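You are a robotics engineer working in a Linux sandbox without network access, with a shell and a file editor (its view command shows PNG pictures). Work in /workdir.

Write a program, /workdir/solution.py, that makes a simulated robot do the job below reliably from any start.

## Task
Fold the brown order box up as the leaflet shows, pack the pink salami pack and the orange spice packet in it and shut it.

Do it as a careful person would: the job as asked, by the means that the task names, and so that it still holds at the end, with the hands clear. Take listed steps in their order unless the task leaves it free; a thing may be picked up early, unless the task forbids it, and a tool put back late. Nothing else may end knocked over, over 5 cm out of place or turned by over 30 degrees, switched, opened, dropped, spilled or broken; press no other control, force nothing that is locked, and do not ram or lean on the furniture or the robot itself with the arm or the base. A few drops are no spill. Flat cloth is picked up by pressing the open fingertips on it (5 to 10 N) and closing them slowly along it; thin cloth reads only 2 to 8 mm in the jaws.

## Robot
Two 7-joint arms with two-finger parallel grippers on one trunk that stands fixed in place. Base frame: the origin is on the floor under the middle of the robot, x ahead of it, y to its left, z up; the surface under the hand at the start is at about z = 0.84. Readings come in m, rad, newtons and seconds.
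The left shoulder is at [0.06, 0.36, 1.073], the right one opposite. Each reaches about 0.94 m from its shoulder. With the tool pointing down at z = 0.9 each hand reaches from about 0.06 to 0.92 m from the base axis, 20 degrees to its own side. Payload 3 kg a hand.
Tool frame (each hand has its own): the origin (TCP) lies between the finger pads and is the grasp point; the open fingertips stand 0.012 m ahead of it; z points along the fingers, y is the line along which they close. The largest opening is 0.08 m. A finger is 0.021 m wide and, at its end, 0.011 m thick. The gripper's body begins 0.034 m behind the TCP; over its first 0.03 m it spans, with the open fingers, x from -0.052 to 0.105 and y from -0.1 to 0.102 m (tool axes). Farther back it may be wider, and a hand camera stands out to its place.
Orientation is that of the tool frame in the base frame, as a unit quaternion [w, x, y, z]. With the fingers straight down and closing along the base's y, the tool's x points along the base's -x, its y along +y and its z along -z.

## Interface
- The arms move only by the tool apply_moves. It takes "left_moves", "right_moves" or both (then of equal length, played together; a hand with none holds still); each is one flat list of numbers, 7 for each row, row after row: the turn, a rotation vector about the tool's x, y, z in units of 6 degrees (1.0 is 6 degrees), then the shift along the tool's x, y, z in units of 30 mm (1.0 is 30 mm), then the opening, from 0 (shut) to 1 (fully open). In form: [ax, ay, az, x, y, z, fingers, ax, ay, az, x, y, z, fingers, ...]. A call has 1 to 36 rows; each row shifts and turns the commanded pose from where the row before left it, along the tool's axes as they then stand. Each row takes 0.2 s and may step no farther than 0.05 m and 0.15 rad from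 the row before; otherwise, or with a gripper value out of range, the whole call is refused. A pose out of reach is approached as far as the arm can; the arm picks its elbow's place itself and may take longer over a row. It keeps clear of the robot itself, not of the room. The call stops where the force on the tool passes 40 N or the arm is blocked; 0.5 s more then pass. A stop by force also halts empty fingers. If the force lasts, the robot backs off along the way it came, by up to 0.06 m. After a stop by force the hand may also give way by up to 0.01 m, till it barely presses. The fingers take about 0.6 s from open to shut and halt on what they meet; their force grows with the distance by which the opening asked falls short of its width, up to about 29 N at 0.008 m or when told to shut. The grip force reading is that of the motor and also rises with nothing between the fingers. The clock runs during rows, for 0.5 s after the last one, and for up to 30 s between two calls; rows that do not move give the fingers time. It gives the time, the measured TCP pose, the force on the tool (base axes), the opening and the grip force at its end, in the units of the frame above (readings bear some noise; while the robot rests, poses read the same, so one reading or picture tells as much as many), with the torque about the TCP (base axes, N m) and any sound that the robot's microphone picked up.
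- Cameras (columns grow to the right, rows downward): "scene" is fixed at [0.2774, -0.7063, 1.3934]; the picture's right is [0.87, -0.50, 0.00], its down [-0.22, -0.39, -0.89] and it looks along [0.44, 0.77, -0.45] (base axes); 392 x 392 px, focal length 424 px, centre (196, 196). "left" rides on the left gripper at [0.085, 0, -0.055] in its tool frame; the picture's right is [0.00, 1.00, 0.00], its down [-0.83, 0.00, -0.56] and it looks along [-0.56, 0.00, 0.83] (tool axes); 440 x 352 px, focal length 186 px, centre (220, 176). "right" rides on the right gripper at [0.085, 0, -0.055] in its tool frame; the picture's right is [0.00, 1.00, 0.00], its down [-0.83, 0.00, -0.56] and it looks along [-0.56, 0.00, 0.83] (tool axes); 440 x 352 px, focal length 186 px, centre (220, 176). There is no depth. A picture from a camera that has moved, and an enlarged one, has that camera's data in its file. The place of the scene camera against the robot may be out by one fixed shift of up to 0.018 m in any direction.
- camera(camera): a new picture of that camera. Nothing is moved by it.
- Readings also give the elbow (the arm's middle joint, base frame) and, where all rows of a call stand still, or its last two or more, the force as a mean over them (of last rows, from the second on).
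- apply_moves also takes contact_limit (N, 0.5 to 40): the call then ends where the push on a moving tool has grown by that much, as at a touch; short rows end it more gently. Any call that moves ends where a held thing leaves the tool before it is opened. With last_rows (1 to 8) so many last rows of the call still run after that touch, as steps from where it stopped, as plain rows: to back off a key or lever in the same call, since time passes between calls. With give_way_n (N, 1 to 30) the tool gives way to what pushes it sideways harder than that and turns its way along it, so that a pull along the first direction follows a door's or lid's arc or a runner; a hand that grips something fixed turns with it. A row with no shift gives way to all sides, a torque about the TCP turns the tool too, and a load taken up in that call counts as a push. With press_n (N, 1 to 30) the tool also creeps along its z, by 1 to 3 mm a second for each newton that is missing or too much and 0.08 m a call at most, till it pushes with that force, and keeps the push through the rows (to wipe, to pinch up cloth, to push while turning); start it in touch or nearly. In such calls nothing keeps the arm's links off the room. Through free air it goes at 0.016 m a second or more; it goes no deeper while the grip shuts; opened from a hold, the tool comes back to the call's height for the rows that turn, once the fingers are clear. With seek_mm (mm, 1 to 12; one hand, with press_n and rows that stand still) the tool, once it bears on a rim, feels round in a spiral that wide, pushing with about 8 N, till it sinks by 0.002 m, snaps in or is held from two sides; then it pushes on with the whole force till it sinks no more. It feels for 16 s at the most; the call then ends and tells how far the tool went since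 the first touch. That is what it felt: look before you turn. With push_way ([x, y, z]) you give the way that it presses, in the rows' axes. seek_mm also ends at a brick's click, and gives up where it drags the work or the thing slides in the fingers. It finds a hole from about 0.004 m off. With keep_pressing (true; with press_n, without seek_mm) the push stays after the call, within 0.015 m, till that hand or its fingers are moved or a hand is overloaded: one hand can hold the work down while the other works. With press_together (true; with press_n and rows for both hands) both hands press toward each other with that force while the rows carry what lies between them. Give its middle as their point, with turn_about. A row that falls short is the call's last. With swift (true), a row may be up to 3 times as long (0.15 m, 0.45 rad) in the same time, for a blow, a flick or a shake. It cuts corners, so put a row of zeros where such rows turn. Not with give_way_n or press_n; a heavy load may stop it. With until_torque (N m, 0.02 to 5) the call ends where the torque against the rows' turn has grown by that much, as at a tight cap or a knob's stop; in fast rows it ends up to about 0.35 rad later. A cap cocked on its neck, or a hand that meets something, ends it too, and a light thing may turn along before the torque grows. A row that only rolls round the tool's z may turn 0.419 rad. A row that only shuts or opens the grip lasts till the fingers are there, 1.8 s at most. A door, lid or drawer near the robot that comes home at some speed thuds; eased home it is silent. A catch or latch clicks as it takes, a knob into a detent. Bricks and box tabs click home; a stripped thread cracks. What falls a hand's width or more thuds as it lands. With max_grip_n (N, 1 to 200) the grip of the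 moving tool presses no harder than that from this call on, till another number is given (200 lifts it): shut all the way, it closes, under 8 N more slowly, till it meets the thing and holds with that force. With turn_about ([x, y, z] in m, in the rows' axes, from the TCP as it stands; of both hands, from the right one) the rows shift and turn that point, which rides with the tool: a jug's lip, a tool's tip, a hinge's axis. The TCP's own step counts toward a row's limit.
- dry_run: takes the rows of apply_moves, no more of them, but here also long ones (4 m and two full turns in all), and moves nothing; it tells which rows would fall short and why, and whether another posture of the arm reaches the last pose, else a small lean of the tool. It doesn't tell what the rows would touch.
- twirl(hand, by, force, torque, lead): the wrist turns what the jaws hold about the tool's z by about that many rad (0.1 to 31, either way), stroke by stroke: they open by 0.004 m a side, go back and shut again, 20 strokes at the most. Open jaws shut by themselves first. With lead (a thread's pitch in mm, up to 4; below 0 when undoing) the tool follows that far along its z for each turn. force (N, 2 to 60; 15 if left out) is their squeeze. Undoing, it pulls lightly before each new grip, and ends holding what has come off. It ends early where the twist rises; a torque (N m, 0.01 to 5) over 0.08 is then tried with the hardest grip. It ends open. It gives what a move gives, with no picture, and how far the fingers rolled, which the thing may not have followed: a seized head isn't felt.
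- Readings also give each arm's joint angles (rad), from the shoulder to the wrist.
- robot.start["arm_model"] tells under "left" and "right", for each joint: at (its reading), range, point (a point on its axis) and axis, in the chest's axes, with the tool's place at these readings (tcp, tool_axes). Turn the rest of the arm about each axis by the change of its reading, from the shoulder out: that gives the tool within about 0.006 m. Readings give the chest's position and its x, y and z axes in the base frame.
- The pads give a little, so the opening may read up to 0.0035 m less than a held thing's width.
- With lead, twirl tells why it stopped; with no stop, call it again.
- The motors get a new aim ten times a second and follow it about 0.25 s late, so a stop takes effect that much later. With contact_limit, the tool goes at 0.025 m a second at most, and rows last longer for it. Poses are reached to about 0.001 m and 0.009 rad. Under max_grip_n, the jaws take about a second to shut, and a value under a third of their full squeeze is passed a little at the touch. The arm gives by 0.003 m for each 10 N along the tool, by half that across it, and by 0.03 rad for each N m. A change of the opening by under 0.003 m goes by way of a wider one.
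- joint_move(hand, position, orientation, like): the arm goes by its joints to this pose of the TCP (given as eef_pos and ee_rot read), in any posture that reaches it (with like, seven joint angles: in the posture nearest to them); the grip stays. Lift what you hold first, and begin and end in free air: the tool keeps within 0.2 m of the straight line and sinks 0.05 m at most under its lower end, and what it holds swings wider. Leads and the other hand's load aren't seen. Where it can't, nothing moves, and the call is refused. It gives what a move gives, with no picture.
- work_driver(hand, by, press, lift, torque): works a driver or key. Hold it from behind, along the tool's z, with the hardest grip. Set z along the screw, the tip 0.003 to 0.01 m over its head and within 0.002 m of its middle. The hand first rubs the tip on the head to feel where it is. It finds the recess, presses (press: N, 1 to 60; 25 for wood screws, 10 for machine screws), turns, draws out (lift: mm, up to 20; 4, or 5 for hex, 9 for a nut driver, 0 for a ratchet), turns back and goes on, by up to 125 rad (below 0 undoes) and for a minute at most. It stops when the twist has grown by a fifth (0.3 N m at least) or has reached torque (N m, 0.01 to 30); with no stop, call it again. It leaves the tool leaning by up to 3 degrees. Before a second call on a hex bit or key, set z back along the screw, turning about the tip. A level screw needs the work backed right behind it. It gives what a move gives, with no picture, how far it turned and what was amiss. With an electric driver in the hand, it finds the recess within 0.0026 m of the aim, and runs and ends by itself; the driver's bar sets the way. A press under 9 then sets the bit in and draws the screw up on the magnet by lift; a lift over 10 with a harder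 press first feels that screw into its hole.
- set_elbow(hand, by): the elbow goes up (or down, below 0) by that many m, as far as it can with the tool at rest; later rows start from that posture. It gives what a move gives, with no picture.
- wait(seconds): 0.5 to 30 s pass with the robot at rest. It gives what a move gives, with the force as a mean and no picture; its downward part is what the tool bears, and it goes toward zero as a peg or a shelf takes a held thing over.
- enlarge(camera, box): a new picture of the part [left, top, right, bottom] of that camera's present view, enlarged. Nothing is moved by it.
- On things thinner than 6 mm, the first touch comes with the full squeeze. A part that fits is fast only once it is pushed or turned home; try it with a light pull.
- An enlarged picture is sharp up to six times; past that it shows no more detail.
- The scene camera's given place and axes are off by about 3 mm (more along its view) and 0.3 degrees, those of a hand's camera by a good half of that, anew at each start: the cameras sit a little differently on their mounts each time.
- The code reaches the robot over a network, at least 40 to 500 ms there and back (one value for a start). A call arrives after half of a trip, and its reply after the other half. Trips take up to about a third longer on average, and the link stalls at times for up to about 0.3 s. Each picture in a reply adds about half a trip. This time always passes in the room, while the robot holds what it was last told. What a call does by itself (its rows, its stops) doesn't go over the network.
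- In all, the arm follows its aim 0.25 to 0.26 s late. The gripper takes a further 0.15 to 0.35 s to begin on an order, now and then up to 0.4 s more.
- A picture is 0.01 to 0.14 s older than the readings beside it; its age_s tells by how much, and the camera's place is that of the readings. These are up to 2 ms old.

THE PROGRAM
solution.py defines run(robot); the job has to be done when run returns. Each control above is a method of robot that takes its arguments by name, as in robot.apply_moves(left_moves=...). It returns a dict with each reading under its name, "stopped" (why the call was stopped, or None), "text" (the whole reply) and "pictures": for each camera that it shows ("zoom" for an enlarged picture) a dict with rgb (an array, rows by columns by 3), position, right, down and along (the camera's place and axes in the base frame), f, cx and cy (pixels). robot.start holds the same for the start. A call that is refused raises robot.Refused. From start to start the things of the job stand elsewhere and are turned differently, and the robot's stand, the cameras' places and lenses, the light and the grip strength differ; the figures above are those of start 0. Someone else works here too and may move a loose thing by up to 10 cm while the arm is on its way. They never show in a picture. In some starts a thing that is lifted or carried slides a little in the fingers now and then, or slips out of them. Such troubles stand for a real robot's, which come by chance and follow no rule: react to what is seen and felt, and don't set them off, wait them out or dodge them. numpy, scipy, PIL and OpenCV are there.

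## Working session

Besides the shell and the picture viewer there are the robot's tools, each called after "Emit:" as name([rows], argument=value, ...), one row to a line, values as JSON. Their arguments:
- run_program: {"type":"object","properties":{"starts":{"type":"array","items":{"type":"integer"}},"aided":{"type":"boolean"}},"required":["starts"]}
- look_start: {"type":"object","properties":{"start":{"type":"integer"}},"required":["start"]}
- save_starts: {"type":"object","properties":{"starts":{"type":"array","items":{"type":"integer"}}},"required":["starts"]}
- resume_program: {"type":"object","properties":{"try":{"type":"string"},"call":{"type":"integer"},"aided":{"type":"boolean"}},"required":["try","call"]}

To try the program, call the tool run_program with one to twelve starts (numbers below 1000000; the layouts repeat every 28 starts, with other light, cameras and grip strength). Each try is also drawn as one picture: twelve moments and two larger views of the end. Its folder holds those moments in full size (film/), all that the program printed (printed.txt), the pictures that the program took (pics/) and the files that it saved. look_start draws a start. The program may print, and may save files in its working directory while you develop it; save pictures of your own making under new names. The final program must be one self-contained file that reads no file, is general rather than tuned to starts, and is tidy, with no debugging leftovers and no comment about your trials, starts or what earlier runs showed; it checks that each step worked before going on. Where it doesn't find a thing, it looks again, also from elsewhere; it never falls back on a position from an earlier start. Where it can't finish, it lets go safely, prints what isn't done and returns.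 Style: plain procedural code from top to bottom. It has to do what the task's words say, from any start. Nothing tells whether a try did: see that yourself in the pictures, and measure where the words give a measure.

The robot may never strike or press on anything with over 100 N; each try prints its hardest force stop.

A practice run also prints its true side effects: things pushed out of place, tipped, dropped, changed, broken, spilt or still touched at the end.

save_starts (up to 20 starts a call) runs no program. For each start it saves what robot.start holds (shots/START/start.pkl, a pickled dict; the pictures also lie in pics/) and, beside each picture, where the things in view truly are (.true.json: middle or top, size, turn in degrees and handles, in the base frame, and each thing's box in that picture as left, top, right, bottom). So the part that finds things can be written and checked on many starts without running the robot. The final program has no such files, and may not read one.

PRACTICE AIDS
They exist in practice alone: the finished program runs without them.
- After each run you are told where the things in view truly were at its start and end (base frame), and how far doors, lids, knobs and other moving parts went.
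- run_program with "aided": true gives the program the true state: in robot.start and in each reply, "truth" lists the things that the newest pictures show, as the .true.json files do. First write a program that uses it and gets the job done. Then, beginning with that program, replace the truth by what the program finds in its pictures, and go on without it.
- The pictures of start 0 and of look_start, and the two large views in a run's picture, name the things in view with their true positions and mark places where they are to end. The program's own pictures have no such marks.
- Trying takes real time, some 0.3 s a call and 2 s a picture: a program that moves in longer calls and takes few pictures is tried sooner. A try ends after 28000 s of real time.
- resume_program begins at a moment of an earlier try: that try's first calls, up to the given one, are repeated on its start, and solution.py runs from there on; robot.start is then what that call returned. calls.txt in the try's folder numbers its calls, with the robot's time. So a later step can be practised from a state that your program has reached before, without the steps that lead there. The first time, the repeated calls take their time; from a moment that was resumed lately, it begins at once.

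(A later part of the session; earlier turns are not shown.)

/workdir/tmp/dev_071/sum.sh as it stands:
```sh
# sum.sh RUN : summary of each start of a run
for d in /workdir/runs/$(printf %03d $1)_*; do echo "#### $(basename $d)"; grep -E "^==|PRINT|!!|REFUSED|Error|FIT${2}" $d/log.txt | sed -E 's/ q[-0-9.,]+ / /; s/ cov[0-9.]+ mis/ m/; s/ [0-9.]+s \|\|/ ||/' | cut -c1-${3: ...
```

```bash
cd /workdir; grep -h -E "!!|PRINT" runs/071_*/log.txt | grep -v -E "heard: click'\]|folded, packed" | sed -E "s/ q[-0-9.,]+ / /" | cut -c1-190; echo; sed -n '/== build_left_side/,$p' runs/071_start36/log.txt | sed -E 's/ cov[0-9.]+ mis/ m/' | cut -c1-170 | head -80
```

```text
 261 roll_side:1088 L -81,-11,28.3 F-2,2,0 w22.3 |  !! ['stopped in row 6 (left hand): the held thing left the tool; the commanded pose is now the measured one']
 284 squeeze_side:1093 L -84,-11,25.5 F-2,1,0 w8.7 |  !! ['stopped in row 3 (right hand): the force on the tool passed its limit at 40 N (the readings are from after the stop); the commanded
PRINT build_left_side: the left hand was stopped: stopped in row 3 (right hand): the force on the tool passed its limit at 40 N (the readings are from after the stop); the commanded pose is 
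PRINT build_left_side: the right hand did not get hold of the front wall
PRINT build_left_side: the right hand did not get hold of the front wall
PRINT Not done: build left side, prepare right wing, prepare left wing, prepare tuck, pack salami, pack spice, bring lid over, shut lid
 352 pack:1404 R 63,-6,92.9 F-2,-0,-1 w2.6 |  !! ['heard: thud', 'stopped in row 21 (right hand): the held thing left the tool; the commanded pose is now the measured one']
PRINT pack_spice: the right hand was stopped: stopped in row 21 (right hand): the held thing left the tool; the commanded pose is now the measured one
 115 fold_front_wall:982 L -19,-10,33.8 F-1,-12,21 w4.6 |  !! ['stopped in row 9 (left hand): the force on the tool passed its limit at 40 N (the readings are from after the stop); the comma
 303 take_side_wall:1207 R 80,-22,67.5 F0,-0,2 w29.7 |  !! ['stopped in row 5 (right hand): the force on the tool passed its limit at 54 N (the readings are from after the stop); the command
PRINT prepare_left_wing: the right hand was stopped: stopped in row 5 (right hand): the force on the tool passed its limit at 54 N (the readings are from after the stop); the commanded pose 
 316 take_side_wall:1207 R 80,-20,68.1 F2,-0,4 w29.8 |  !! ['stopped in row 5 (right hand): the force on the tool passed its limit at 48 N (the readings are from after the stop); the command
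PRINT prepare_left_wing: the right hand was stopped: stopped in row 5 (right hand): the force on the tool passed its limit at 48 N (the readings are from after the stop); the commanded pose 
 328 take_side_wall:1207 R 79,-22,66.6 F-1,1,2 w30.4 |  !! ['stopped in row 5 (right hand): the force on the tool passed its limit at 46 N (the readings are from after the stop); the command
PRINT prepare_left_wing: the right hand was stopped: stopped in row 5 (right hand): the force on the tool passed its limit at 46 N (the readings are from after the stop); the commanded pose 
PRINT Not done: prepare left wing, prepare tuck, pack salami, pack spice, bring lid over, shut lid

== build_left_side call 242 t=514.4 real 1363s
 243 hold_front_wall:997 R 70,-55,82.4 F1,-1,0 w31.7 q-0.0,0.6,0.8,2.0,-0.4,0.3,-0.7 | 
 244 hold_front_wall:998 R 51,-50,39.8 F1,-0,-1 w31.7 q0.1,0.7,0.7,1.9,-0.4,0.3,-0.6 | 
 245 pinch:545 R 51,-50,40.1 F-0,-0,-0 w2.5 q0.1,0.7,0.7,1.9,-0.4,0.3,-0.6 | 
 246 hold_front_wall:1000 R 50,-48,41.0 F0,-1,-0 w2.5 q0.0,0.8,0.8,1.9,-0.4,0.4,-0.7 | 
 247 bear_down:535 R 49,-46,40.1 F1,-1,11 w2.5 q0.1,0.8,0.8,1.9,-0.4,0.4,-0.7 | 
 248 go_near:573 L -176,20,347.5 F-1,0,-0 w79.7 q0.1,-0.1,-0.3,1.8,0.3,1.4,-1.8 | 
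 FIT21 l 575,212,-88.7 FW=89 BW=83 L=-47 TF=-2 LFE=-15 m0.13 0.9s || 
 250 fold_back_ear:1025 L -180,90,71.7 F-0,-0,-0 w79.7 q0.1,0.3,-0.2,2.2,0.6,0.5,-1.3 | 
 251 fold_back_ear:1026 L -166,101,36.6 F0,-0,1 w79.7 q0.1,0.4,-0.1,2.1,0.7,0.5,-1.4 | 
 252 fold_back_ear:1027 L -162,25,38.7 F-1,-0,-2 w79.6 q0.5,0.2,-0.5,2.4,0.3,0.4,-0.3 | 
 253 fold_back_ear:1029 L -95,33,37.6 F-0,-1,-0 w63.6 q0.6,0.3,-0.5,2.3,0.2,0.5,-0.1 | 
 254 fold_back_ear:1030 L -132,11,37.1 F-1,1,-0 w63.6 q0.6,0.2,-0.5,2.4,0.2,0.4,-0.1 | 
 255 fold_back_ear:1031 L -152,6,97.0 F-1,0,0 w63.9 q0.6,0.0,-0.6,2.4,0.0,0.6,-0.0 | 
 256 fold_front_ear:1039 L -148,-85,35.6 F-0,-0,-0 w47.4 q0.6,-0.0,-0.6,2.6,-0.0,0.5,0.0 | 
 257 fold_front_ear:1041 L -89,-29,37.8 F-0,1,0 w47.4 q0.7,0.2,-0.5,2.4,0.2,0.6,0.0 | 
 258 fold_front_ear:1042 L -129,-22,34.9 F-0,-0,-0 w47.7 q0.6,0.2,-0.6,2.4,0.2,0.6,-0.1 | 
 259 fold_front_ear:1043 L -166,-21,71.2 F0,-1,-0 w47.4 q0.6,0.1,-0.6,2.4,0.1,0.7,-0.1 | 
 260 go_near:573 L -178,22,347.6 F0,0,0 w79.6 q0.7,-0.1,-0.8,1.8,0.3,1.4,-1.8 | 
 261 swing_to:511 L -179,22,347.5 F-1,-0,1 w79.6 q0.3,-0.1,-0.5,1.8,0.3,1.4,-1.8 | 
 FIT22 l 576,212,-88.7 FW=89 BW=82 L=-47 TF=-2 LFE=85 LBE=80 m0.12 1.3s || 
 263 lift_side:1054 L -237,-24,61.8 F-0,0,0 w3.3 q0.2,0.1,-0.4,2.4,0.1,0.6,-0.2 | 
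 264 lift_side:1055 L -233,-24,8.5 F-1,-0,0 w3.3 q0.1,0.2,-0.3,2.4,0.1,0.5,-0.2 | 
 265 lift_side:1056 L -237,-25,1.9 F-0,-0,0 w3.3 q0.1,0.2,-0.3,2.4,0.2,0.5,-0.3 | 
 266 lift_side:1056 L -238,-23,1.3 F0,-0,0 w3.3 q0.1,0.3,-0.3,2.4,0.2,0.5,-0.3 | 
 267 lift_edge:843 L -227,-23,1.6 F-2,0,0 w2.8 q0.2,0.2,-0.3,2.4,0.1,0.5,-0.2 | 
 268 lift_edge:843 L -226,-23,2.1 F-5,1,0 w2.7 q0.2,0.2,-0.3,2.4,0.1,0.5,-0.2 | 
 269 lift_edge:846 L -224,-23,20.1 F-6,1,0 w2.8 q0.2,0.2,-0.3,2.4,0.1,0.5,-0.2 | 
 270 lift_edge:846 L -216,-23,40.7 F-5,1,0 w2.8 q0.2,0.1,-0.3,2.4,0.1,0.6,-0.2 | 
 271 lift_edge:846 L -201,-23,55.0 F-3,1,1 w2.8 q0.2,0.1,-0.3,2.4,0.1,0.6,-0.1 | 
 272 lift_side:1058 L -217,-22,33.7 F-6,-1,3 w2.7 q0.2,0.2,-0.3,2.4,0.1,0.6,-0.2 | 
 273 lift_side:1059 L -229,-23,32.9 F-0,0,0 w3.3 q0.2,0.2,-0.3,2.4,0.1,0.6,-0.2 | 
 274 raise_side:1067 L -175,-21,20.1 F-1,-0,-0 w79.9 q0.1,0.2,-0.2,2.4,0.6,0.7,-0.6 | 
 275 raise_side:1069 L -65,-22,118.4 F1,1,0 w40.1 q0.2,-0.0,-0.1,2.4,0.5,0.8,-0.3 | 
 276 raise_side:1071 L -27,-23,78.0 F-2,-1,2 w36.0 q0.2,0.1,-0.1,2.4,0.8,0.7,-0.5 | 
 277 raise_side:1072 L -143,-21,106.6 F-1,-0,1 w39.8 q0.1,0.0,-0.2,2.4,0.5,0.8,-0.4 | 
 278 go_near:573 L -173,17,348.0 F-0,1,-1 w80.1 q0.1,-0.1,-0.3,1.9,0.3,1.4,-1.8 | 
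 FIT23 l 579,213,-88.7 FW=86 BW=85 L=-49 TF=-2 LFE=85 LBE=80 LOW=46 LWT=31 m0.14 1.1s || 
 280 roll_side:1085 L -222,-12,93.0 F1,1,-0 w63.9 q-0.0,0.1,-0.1,2.4,0.0,0.7,-0.1 | 
 281 roll_side:1086 L -93,-12,56.5 F0,2,3 w63.9 q0.1,0.1,-0.0,2.4,0.0,0.6,0.1 | 
 282 roll_side:1087 L -76,-10,51.8 F-1,1,2 w31.9 q0.1,0.2,0.0,2.4,0.0,0.6,0.2 | 
 283 roll_side:1088 L -79,-12,23.9 F1,-1,2 w24.4 q0.1,0.2,0.0,2.4,0.0,0.6,0.2 | 
 284 squeeze_side:1093 L -84,-11,25.5 F-2,1,0 w8.7 q0.1,0.2,-0.0,2.4,0.0,0.6,0.1 |  !! ['stopped in row 3 (right hand): the force on the tool passed its limit at 40 N (th
PRINT build_left_side: the left hand was stopped: stopped in row 3 (right hand): the force on the tool passed its limit at 40 N (the readings are from after the stop); th
 285 ease_off:541 R 52,-47,39.6 F3,-2,1 w2.5 q0.0,0.8,0.8,1.9,-0.4,0.3,-0.7 | 
 286 let_go:1527 R 51,-48,39.7 F1,-0,0 w18.6 q0.1,0.8,0.8,1.9,-0.4,0.3,-0.7 | 
 287 let_go:1531 R 191,-53,209.0 F0,0,-0 w18.6 q-0.8,0.4,1.5,2.2,-0.0,0.6,-1.0 | 
 288 ease_off:541 L -83,-11,25.4 F0,-0,-0 w8.7 q0.1,0.2,-0.0,2.4,0.0,0.6,0.1 | 
 289 let_go:1527 L -83,-11,25.7 F0,-0,0 w24.5 q0.1,0.2,0.0,2.4,0.0,0.6,0.1 | 
 290 let_go:1531 L -202,-11,208.8 F-1,-1,-1 w25.2 q0.0,-0.1,-0.1,2.2,-0.0,1.0,-0.1 | 
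 291 go_near:573 L -176,22,345.0 F0,0,-0 w80.1 q0.1,-0.1,-0.3,1.8,0.3,1.4,-1.8 | 
 293 go_near:573 R 178,18,348.1 F-2,0,0 w80.0 q-0.5,0.5,1.2,1.5,-0.2,1.2,-0.8 | 
 FIT24 lr 501,394,-83.4 FW=90 BW=88 L=-82 TF=-2 LFE=85 LBE=80 LOW=46 LWT=31 m0.37 3.8s || 
 295 hold_front_wall:997 R 70,-45,79.8 F0,-1,0 w32.6 q0.4,1.0,0.8,1.5,-0.5,0.6,-0.5 | 
 296 hold_front_wall:998 R 49,-44,39.9 F-0,-0,0 w32.6 q0.4,1.1,0.8,1.4,-0.5,0.6,-0.5 | 
 297 pinch:545 R 48,-45,39.7 F0,-0,0 w0.0 q0.5,1.1,0.8,1.4,-0.5,0.6,-0.5 | 
PRINT build_left_side: the right hand did not get hold of the front wall
 298 ease_off:541 L 16,92,345.6 F-0,-0,-0 w80.1 q0.1,-0.1,-0.3,1.8,0.3,1.4,-1.8 | 
 299 let_go:1527 L 16,92,345.6 F-1,-0,0 w80.1 q0.1,-0.1,-0.3,1.8,0.3,1.4,-1.8 | 
 300 let_go:1531 L -182,114,393.2 F0,0,-0 w80.1 q-0.1,0.2,-0.5,1.4,0.4,1.8,-2.1 | 
 301 ease_off:541 R 49,-45,40.1 F0,0,0 w0.0 q0.5,1.1,0.8,1.4,-0.5,0.6,-0.5 | 
 302 let_go:1527 R 49,-45,40.1 F0,0,0 w16.1 q0.4,1.1,0.8,1.4,-0.5,0.6,-0.5 | 
 303 let_go:1531 R 188,-57,211.8 F1,0,-0 w16.1 q-0.1,0.6,1.2,1.8,-0.3,0.7,-0.6 | 
 304 go_near:573 L -177,22,347.6 F-0,-0,-0 w80.1 q-0.1,-0.1,-0.4,1.9,0.3,1.5,-2.0 | 
 306 go_near:573 R 194,3,346.7 F-1,-0,-0 w79.7 q0.1,0.6,1.1,1.3,-0.3,1.2,-0.6 | 
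 FIT25 lr 545,432,-116.7 FW=91 BW=58 L=-82 TF=10 LFE=85 LBE=80 LOW=52 LWT=33 m0.32 3.8s || 
 308 hold_front_wall:997 R 70,-47,79.0 F1,-1,-0 w32.6 q0.7,1.0,0.6,1.1,-0.7,0.6,0.3 | 
 309 hold_front_wall:998 R 51,-43,60.3 F6,-3,24 w32.6 q0.8,1.1,0.5,1.0,-0.7,0.7,0.3 | 
 310 pinch:545 R 51,-44,59.5 F7,-2,24 w0.1 q0.8,1.1,0.5,1.0,-0.7,0.7,0.3 | 
PRINT build_left_side: the right hand did not get hold of the front wall
 311 ease_off:541 L -106,-101,348.4 F-0,-0,-0 w80.1 q-0.1,-0.1,-0.4,1.9,0.3,1.5,-2.0 | 
 312 let_go:1527 L -106,-101,348.4 F0,0,-0 w80.1 q-0.1,-0.1,-0.4,1.9,0.3,1.5,-2.0 | 
 313 let_go:1531 L -156,-128,397.2 F0,-0,-0 w80.1 q-0.2,0.0,-0.5,1.6,0.3,1.7,-2.1 | 
 314 ease_off:541 R 52,-44,62.3 F3,-1,14 w0.1 q0.8,1.1,0.5,1.0,-0.7,0.7,0.2 | 
 315 let_go:1527 R 52,-45,62.3 F3,-1,14 w16.1 q0.8,1.1,0.5,1.0,-0.7,0.7,0.2 | 
 316 let_go:1531 R 208,32,198.5 F0,0,-1 w16.1 q0.1,0.5,0.9,1.8,-0.5,0.5,0.2 | 
PRINT Not done: build left side, prepare right wing, prepare left wing, prepare tuck, pack salami, pack spice, bring lid over, shut lid
== end call 316 t=660.6 real 1671s
```

```bash
cd /workdir; grep scene runs/071_start51/log.txt | head -1 | cut -c1-300; sed -n '/== fold_front_wall/,/== build_right/p' runs/071_start51/log.txt | cut -c1-170 | tail -18;  sed -n '/== prepare_left_wing/,$p' runs/071_start51/log.txt | sed -E 's/ cov[0-9.]+ mis/ m/' | cut -c1-200 | head -16; grep -B12 "== prepare_left_wing" runs/071_start51/log.txt | cut -c1-200
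```

```text
  scene {'height': 839.9, 'bearing': -0.4, 'salami pack': [752.4, -215.0], 'spice packet': [744.0, -295.3], 'edge': 602.4, 'tray': [749.8, -250.5], 'leaflet': [859.0, -50.9]} mount [0.0, 0.0, 0.0, 0.0, 0.0, 0.0, 0.0, 0.0, 0.0, 0.0, 0.0, 0.0] blur 0.00
 FIT8 lr 661,87,-90.4 FW=45 BW=64 L=5 cov0.95 mis0.17 2.4s || 
 109 fold_front_wall:974 R 147,0,28.3 F0,1,-0 w71.6 q0.1,0.6,0.3,1.9,0.4,0.6,-1.5 | 
 110 fold_front_wall:975 R 136,-2,16.0 F-1,-1,0 w71.6 q0.1,0.6,0.3,1.9,0.4,0.6,-1.5 | 
 111 bear_down:535 R 136,-1,6.9 F1,-6,21 w71.9 q0.1,0.6,0.3,1.9,0.4,0.6,-1.5 | 
 112 fold_front_wall:979 L -21,-118,24.5 F-0,-1,1 w4.7 q0.1,0.3,0.4,2.2,-0.2,0.6,0.6 | 
 113 fold_front_wall:980 L -19,-25,40.9 F-0,-3,2 w4.7 q0.0,0.5,0.4,1.9,-0.3,0.8,0.6 | 
 114 fold_front_wall:981 L -19,-16,35.5 F-1,-10,12 w4.6 q0.0,0.5,0.4,1.9,-0.3,0.8,0.6 | 
 115 fold_front_wall:982 L -19,-10,33.8 F-1,-12,21 w4.6 q0.1,0.5,0.4,1.9,-0.3,0.8,0.6 |  !! ['stopped in row 9 (left hand): the force on the tool passed its limit at 40 N
 116 bear_down:535 R 137,3,6.8 F4,-8,27 w71.9 q0.1,0.6,0.3,1.8,0.4,0.6,-1.5 | 
 117 fold_front_wall:982 L -20,-10,28.2 F-1,-6,12 w4.5 q0.1,0.6,0.4,1.8,-0.3,0.8,0.6 | 
 118 fold_front_wall:983 L -21,-65,46.1 F-1,0,1 w4.5 q0.0,0.4,0.4,2.0,-0.2,0.7,0.6 | 
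 119 fold_front_wall:984 L -101,-84,116.6 F0,1,0 w4.5 q-0.1,0.1,0.4,2.2,-0.1,0.8,0.4 | 
 120 ease_off:541 R 138,3,7.2 F-0,3,8 w71.3 q0.1,0.6,0.4,1.9,0.4,0.5,-1.5 | 
 121 fold_front_wall:986 R 158,2,83.8 F0,1,-0 w71.6 q0.0,0.5,0.4,1.9,0.4,0.7,-1.5 | 
 122 go_near:573 L -176,18,349.6 F-1,-0,0 w79.6 q-0.3,0.2,0.4,1.5,0.3,1.4,-1.5 | 
 124 go_near:573 R 175,20,349.6 F-1,-0,-0 w79.7 q0.0,0.3,0.3,1.4,0.2,1.3,-1.3 | 
 FIT9 lr 673,85,-94.0 FW=80 BW=63 L=6 TF=-1 LFE=4 RFE=-3 cov0.95 mis0.17 2.2s || 
== build_right_side call 125 t=286.6 real 744s
== prepare_left_wing call 301 t=643.3 real 1723s
 302 take_side_wall:1206 R 85,-48,77.0 F0,-1,1 w29.7 q1.0,0.4,-0.5,2.1,-1.0,0.2,1.6 | 
 303 take_side_wall:1207 R 80,-22,67.5 F0,-0,2 w29.7 q1.0,0.5,-0.5,2.0,-1.0,0.1,1.5 |  !! ['stopped in row 5 (right hand): the force on the tool passed its limit at 54 N (the readings are from after t
PRINT prepare_left_wing: the right hand was stopped: stopped in row 5 (right hand): the force on the tool passed its limit at 54 N (the readings are from after the stop); the commanded pose is now the
 304 ease_off:541 L -177,18,347.7 F0,0,0 w80.0 q-0.3,0.2,0.4,1.5,0.3,1.4,-1.5 | 
 305 let_go:1527 L -177,18,347.7 F-0,0,-0 w80.0 q-0.3,0.2,0.4,1.5,0.3,1.4,-1.5 | 
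 306 let_go:1531 L -196,17,393.6 F0,0,0 w80.0 q-0.3,0.2,0.4,1.4,0.3,1.5,-1.5 | 
 307 ease_off:541 R 81,-22,66.9 F0,-0,0 w29.8 q1.0,0.5,-0.5,2.0,-1.0,0.1,1.5 | 
 308 let_go:1527 R 81,-22,66.9 F0,0,0 w45.7 q1.0,0.5,-0.5,2.0,-1.0,0.1,1.5 | 
 309 let_go:1531 R 200,-52,210.7 F1,0,-0 w45.7 q0.9,-0.0,-0.5,2.3,-0.9,0.3,1.1 | 
 310 go_near:573 L -175,19,348.1 F0,-1,1 w80.0 q-0.3,0.2,0.4,1.5,0.3,1.4,-1.5 | 
 312 go_near:573 R 175,20,346.9 F-0,-1,1 w79.9 q0.8,0.3,-0.7,1.4,0.6,1.4,-1.5 | 
 313 swing_to:511 R 176,20,348.2 F-1,-0,-1 w79.9 q0.0,0.3,0.3,1.4,0.3,1.3,-1.3 | 
 FIT22 lr 679,73,-89.3 FW=90 BW=81 L=-40 TF=-1 m0.26 2.7s || 
 315 take_side_wall:1206 R 83,-43,78.1 F-1,-0,-1 w30.2 q0.7,0.4,-0.2,2.0,-1.1,0.3,1.6 | 
 316 take_side_wall:1207 R 80,-20,68.1 F2,-0,4 w29.8 q0.7,0.5,-0.2,2.0,-1.1,0.2,1.6 |  !! ['stopped in row 5 (right hand): the force on the tool passed its limit at 48 N (the readings are from after t
 289 fold_wing:1277 R 78,61,116.3 F1,-0,0 w12.4 q0.9,0.6,-0.5,1.6,0.1,0.7,0.5 | 
 290 fold_wing:1278 R 31,79,120.8 F2,-0,0 w55.6 q0.6,0.7,-0.1,1.5,0.5,0.6,-0.0 | 
 291 fold_wing:1279 R 13,97,91.4 F2,-0,3 w56.0 q0.6,0.8,-0.1,1.4,0.5,0.6,0.0 | 
 292 fold_wing:1280 R 55,73,126.4 F1,1,-1 w55.9 q0.5,0.6,-0.1,1.6,0.6,0.6,-0.1 | 
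 293 fold_wing:1281 R 66,45,164.4 F1,1,0 w55.9 q0.6,0.5,-0.1,1.7,0.5,0.6,-0.0 | 
 294 fold_wing:1282 R 147,16,244.1 F-0,-1,0 w55.9 q0.5,0.2,-0.1,1.9,0.5,0.7,-0.1 | 
 295 ease_off:541 L -84,-13,36.5 F0,1,4 w8.9 q0.1,0.4,0.2,2.1,-0.5,0.4,0.7 | 
 296 release:1007 L -84,-13,36.5 F-0,0,0 w24.1 q0.1,0.4,0.2,2.1,-0.5,0.4,0.7 | 
 297 release:1008 L -82,-30,91.2 F0,1,0 w24.1 q0.1,0.3,0.3,2.2,-0.4,0.5,0.6 | 
 298 go_near:573 L -177,18,348.1 F-1,-0,-0 w80.0 q-0.3,0.2,0.5,1.5,0.3,1.4,-1.5 | 
 300 go_near:573 R 176,20,347.3 F-0,-0,0 w79.6 q0.3,0.3,-0.0,1.4,0.4,1.3,-1.4 | 
 FIT21 lr 662,68,-90.5 FW=87 BW=81 L=-42 TF=-2 RW=94 cov0.96 mis0.26 2.1s || 
== prepare_left_wing call 301 t=643.3 real 1723s
```

```bash
cd /workdir; wc -l dev/p*.py; cat dev/p3_motion.py
```

```text
  197 dev/p1_model.py
  227 dev/p2_vision.py
  285 dev/p3_motion.py
  533 dev/p4_steps.py
  324 dev/p5_lid.py
 1566 total
# ---------------------------------------------------------------- moving the hands

def note(reply):
    """Keep a reply's readings and sounds."""
    for hand in BOTH:
        name = NAME[hand]
        if name + '_eef_pos' in reply:
            w, x, y, z = reply[name + '_ee_rot']
            reading[hand] = {'place': np.array(reply[name + '_eef_pos']) * 1000,
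                             'axes': Rotation.from_quat([x, y, z, w]).as_matrix(),
                             'opening': reply[name + '_gripper_width'] * 1000,
                             'joints': reply.get(name + '_joint angles'),
                             'force': np.array(reply.get(name + '_mean force', reply[name + '_ft_force']))}
    sounds.extend(line for line in reply['text'].split('\n') if line.startswith('heard'))
    return reply


def resync(hand):
    """Take the hand's aim from its readings; under load the arm stands short of its aim."""
    now = reading[hand]
    give = now['force'] * [0.15, 0.15, 0.4] if np.linalg.norm(now['force']) > 3 else 0
    aim[hand] = (now['place'] - give, now['axes'], aim[hand][2])


def move(robot, hand, *poses, step=30, swing=7, slack=12, again=True, **options):
    """Take a hand through poses, in straight rows of at most `step` mm and `swing` degrees.

    With a contact limit among the options, it tells whether the hand touched something.
    After a mere jolt, or when card has slid out from between open fingers, it goes on once, more slowly.
    """
    pressing.pop(hand, None)
    rows, goals = [], []
    for number, (place, axes, opening) in enumerate(poses):
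        start, start_axes, _ = aim[hand]
        spin = spin_between(start_axes, axes)
        count = int(np.ceil(max(1, np.linalg.norm(place - start) / step, np.linalg.norm(spin) / swing)))
        for k in range(count):
            shift = (place - start) / count @ start_axes @ turned(spin * k / count)
            rows.append([*spin / count / 6, *shift / 30, opening / 80])
            goals.append(number)
        aim[hand] = (place, axes, opening)
    for first in range(0, len(rows), 36):
        numbers = [float(number) for row in rows[first:first + 36] for number in row]
        reply = note(robot.apply_moves(**{NAME[hand] + '_moves': numbers}, **options))
        if reply['stopped']:
            break
    miss = np.linalg.norm(reading[hand]['place'] - aim[hand][0])
    short = 'out of reach' in reply['text']
    if reply['stopped'] or short:
        resync(hand)
    elif 'press_n' in options:
        axes = aim[hand][1]
        resync(hand)
        aim[hand] = (aim[hand][0], axes, aim[hand][2])
    elif miss > 2 and np.linalg.norm(reading[hand]['force']) < 2.5:
        resync(hand)
    if reply['stopped'] and 'contact_limit' in options:
        return True
    harmless = 'limit at 4[01] N|held thing left' if aim[hand][2] > NARROW else 'limit at 4[01] N'
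    halt = re.search(rf'row (\d+) .{NAME[hand]}.*({harmless})', reply['stopped'] or '')
    if halt and again:
        if -hand in pressing:
            resync(-hand)
            bear_down(robot, -hand, pressing[-hand])
        rest = poses[goals[first + int(halt[1]) - 1]:]
        return move(robot, hand, *rest, step=step / 2, swing=swing, slack=slack, again=False, **options)
    require(not reply['stopped'], f"the {NAME[hand]} hand was stopped: {reply['stopped']}")
    require(not short or miss < slack, f'the {NAME[hand]} hand cannot reach its place')
    return False


def sink_to(robot, hand, pose):
    """Come down to a pose just over the counter, in steps that take out what the arm misses it by."""
    for _ in range(4):
        resync(hand)
        above = reading[hand]['place'][2] - pose[0][2]
        if above < 0.45:
            break
        move(robot, hand, backed_off(pose, 0, 0.3 * above - 0.2))


def swing_to(robot, hand, pose, posture):
    """Go to a pose by the joints, in the arm's posture that is nearest to the given one."""
    x, y, z, w = Rotation.from_matrix(pose[1]).as_quat().tolist()
    note(robot.joint_move(hand=NAME[hand], position=(pose[0] / 1000).tolist(), orientation=[w, x, y, z], like=posture))
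    resync(hand)


def grip(robot, hand, opening, **options):
    move(robot, hand, (*aim[hand][:2], opening), **options)


def push(robot, hand, force, way, *poses, **options):
    """Run through poses, or stand, while pushing steadily along `way` of the box frame."""
    way = (rot_z(state['yaw']) @ way @ aim[hand][1]).tolist()
    move(robot, hand, *(poses or [aim[hand]] * 8), press_n=force, push_way=way, **options)


def push_till_felt(robot, hand, force, way, **options):
    for _ in range(4):
        push(robot, hand, force, way, **options)
        if -reading[hand]['force'] @ rot_z(state['yaw']) @ way > 0.6 * force:
            return
    raise Failed(f'the {NAME[hand]} hand did not meet the card')


def bear_down(robot, hand, force):
    """Press down, and keep pressing while the other hand works."""
    push_till_felt(robot, hand, force, -UP, keep_pressing=True)
    pressing[hand] = force


def ease_off(robot, hand):
    resync(hand)
    move(robot, hand, (reading[hand]['place'], *aim[hand][1:]))


def pinch(robot, hand, what):
    grip(robot, hand, 0, max_grip_n=200)
    require(0.8 < reading[hand]['opening'] < 6, f'the {NAME[hand]} hand did not get hold of the {what}')


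def carry(robot, hand, goal):
    """Slide the box, which the hand holds, to a goal (x, y, yaw) on the counter."""
    place, axes, opening = aim[hand]
    point, axes = to_box(place), rot_z(-state['yaw']) @ axes
    state.update(zip(('x', 'y', 'yaw'), goal))
    move(robot, hand, put(point, axes, opening, (0, 0, 0)), step=10, swing=3.5)


# ---------------------------------------------------------------- looking

def view_pose(target, azimuth, distance, height):
    """The pose whose camera has `target` in the clear part of its picture, from that side and height."""
    eye = target + [distance * cos(azimuth), distance * sin(azimuth), height]
    axes = tool(azimuth, bearing([height, distance]) - 20)
    return eye - axes @ CAMERA_PLACE, axes, 80


def go_near(robot, hand, pose):
    """Take a free hand to a high pose, or as near to it as the arm reaches with ease, in a plain posture."""
    place, axes, opening = pose
    across, aside, along = (place - [*SHOULDER[hand], SHOULDER_HEIGHT]) @ axes - [0, 0, 210]
    too_far = max(0, np.hypot(np.hypot(across, aside) - 88, along) - 660)
    inward = axes @ [across, aside, along] / np.linalg.norm([across, aside, along]) * [1, 1, 0]
    resync(hand)
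    move(robot, hand, (place - too_far * inward, axes, opening), step=45, swing=8, slack=60)
    joints = reading[hand]['joints']
    if abs(joints[0]) > 0.6 or abs(joints[2]) > 1.5 or joints[5] < 0.3:
        slew = hand * np.radians(bearing((place - 210 * axes[:, 2])[:2] - SHOULDER[hand]))
        roll = (slew - hand * np.radians(bearing(axes[:, 1]) - 90) + np.pi) % (2 * np.pi) - np.pi
        with suppress(robot.Refused):
            swing_to(robot, hand, aim[hand], [float(slew / 2), 0.1, float(slew / 2), joints[3], 0, 1.3, float(roll)])


def take_view(robot, hand, pose=None):
    if pose is not None:
        go_near(robot, hand, pose)
    return make_view(note(robot.camera(camera=NAME[hand]))['pictures'][NAME[hand]], hand)


def watch_pose(hand, height=320):
    """Where a hand waits, high on its own side of the box, with the whole box in sight."""
    return view_pose(put([0, 20, 60], np.eye(3), spot=(0, 0, 0))[0], state['yaw'] + 90 - 90 * hand, 280, height)


def park(robot, hand):
    """Take a hand out of the other one's way, to before its own shoulder."""
    go_near(robot, hand, (np.array([*SHOULDER[hand] * [1, 1.45] + [370, 0], scene['height'] + 300]), tool(180), 80))


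def look(robot, hands, expected=None, height=320):
    """Withdraw the given hands and measure the box with their cameras."""
    fit_box([take_view(robot, hand, watch_pose(hand, height)) for hand in hands], expected or {})


def blank_middle():
    return put([0, BLANK_MIDDLE.imag, 0], np.eye(3), spot=(0, 0, 0))[0]


def look_at_blank(robot):
    views = [take_view(robot, LEFT, view_pose(blank_middle(), 180 + scene['bearing'], 150, 380))]
    search_place(views, range(-60, 61, 6))
    fit_box(views, {})


def find_blank(robot):
    """Find the flat blank: from where the hands stand, else from above several places."""
    tries = [(LEFT, None), (RIGHT, None)]
    tries += [(LEFT, view_pose(np.array([x, y, scene['height']]), 180, 150, 400))
              for x, y in ((650, 250), (650, 0), (600, 500), (350, 650))]
    for hand, pose in tries:
        try:
            views = [take_view(robot, hand, pose)]
            search_place(views, range(-180, 180, 8))
            fit_edges(views, {'x': 30, 'y': 30, 'yaw': 10})
            if covered(views) > 0.85:
                return
        except Failed:
            continue
    raise Failed('the flat box was not found')


def search_packet(robot, name):
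    """Look down on where a packet was last seen, then about the right of the box; gives the packets seen with it."""
    places = [scene[name]] if name in scene else []
    places += [box_origin()[:2] + rot_z(scene['bearing'])[:2, :2] @ shift
               for shift in ((0, -380), (0, -520), (0, -220), (0, -80))]
    for place in places:
        found = find_packets(take_view(robot, RIGHT, view_pose(np.array([*place, scene['height']]), 200, 60, 320)))
        if name in found:
            return found
    raise Failed(f'the {name} was not found')


def feel_counter_top(robot):
    axes = rot_z(-state['yaw']) @ tool(180)
    move(robot, LEFT, put([-30, 0, 60], axes), put([-30, 0, 15], axes), step=45)
    push_till_felt(robot, LEFT, 6, -UP)
    scene['height'] = reading[LEFT]['place'][2] - 12 - CARD
    move(robot, LEFT, shifted(LEFT, [0, 0, 100]))


def feel_counter_edge(robot, hand, target):
    """Where the counter's edge crosses the line from the robot to a place on the counter."""
    way = np.array([*target, 0]) / np.linalg.norm(target)
    axes = tool(bearing(-way))
    start = way * max(440, np.linalg.norm(target) - 260) + (scene['height'] + 12) * UP
    move(robot, hand, (start + 110 * UP, axes, NARROW), (start + 15 * UP, axes, NARROW), step=45)
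    require(not move(robot, hand, (start - 10 * UP, axes, NARROW), contact_limit=8), 'the counter is too near')
    require(move(robot, hand, (start - 10 * UP + 220 * way, axes, NARROW), contact_limit=8), 'the counter is too far')
    push_till_felt(robot, hand, 5, way @ rot_z(state['yaw']))
    touch = reading[hand]['place'] + 8 * way
    move(robot, hand, (touch - 30 * way, axes, NARROW), (touch - 30 * way + 200 * UP, axes, NARROW), step=45)
    return touch[:2]


def find_leaflet(robot, tray):
    """The near left corner of the leaflet, which stands behind the tray and is known by its brown drawings."""
    frame = rot_z(scene['bearing'])
    view = take_view(robot, RIGHT, view_pose(np.array([*tray, scene['height']]) + frame @ [90, 30, 0], 180, 170, 330))
    box_mask = cv2.dilate(silhouette(view, state), np.ones((11, 11), np.uint8))
    drawings = [unproject(view, pixels, 0) @ frame for pixels in blobs(view['card'] & ~box_mask, 150)]
    low = [p for p in drawings if 230 < p[:, 0].min() - scene['edge'] < 340 and p[:, 1].max() < scene['tray'][1] + 330]
    if not low:
        return np.array([scene['edge'] + 240, scene['tray'][1] + 300])
    leftmost = max(low, key=lambda p: p[:, 1].max())
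    return np.array([leftmost[:, 0].min() - 35, leftmost[:, 1].max() + 25])


def survey(robot):
    """Find the blank, the packets on their tray, the counter's top and edge, and the leaflet."""
    find_blank(robot)
    found = find_packets(take_view(robot, RIGHT))
    for name in PACKETS:
        if name not in found:
            found.update(search_packet(robot, name))
        scene[name] = found[name][0]
    tray = np.mean([scene[name] for name in PACKETS], axis=0)
    park(robot, RIGHT)
    look_at_blank(robot)
    feel_counter_top(robot)
    left = feel_counter_edge(robot, LEFT, 0.8 * box_origin()[:2] + 0.2 * tray)
    park(robot, LEFT)
    right = feel_counter_edge(robot, RIGHT, tray)
    scene['bearing'] = bearing(left - right) - 90
    frame = rot_z(scene['bearing'])[:2, :2]
    scene['edge'], scene['tray'] = left @ frame[:, 0], tray @ frame
    scene['leaflet'] = find_leaflet(robot, tray)
    park(robot, RIGHT)


def calibrate(robot):
    """Measure how the cameras sit on the hands, from views of the flat blank from several sides."""
    views = []
    for hand, distance, azimuths in ((RIGHT, 230, (215, 255, 295)), (LEFT, 150, (225, 160, 95))):
        park(robot, -hand)
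        for azimuth in azimuths:
            views.append(take_view(robot, hand, view_pose(blank_middle(), azimuth + scene['bearing'], distance, 330)))
    go_near(robot, LEFT, watch_pose(LEFT))
    mounts = {('mount', hand, k): 2.5 if k < 3 else 0.3 for hand in BOTH for k in range(6)}
    fit_edges(views, {'x': 20, 'y': 20, 'yaw': 10, 'blur': 1, **mounts})
    require(covered(views) > 0.8, 'the flat box does not look as it should')
```

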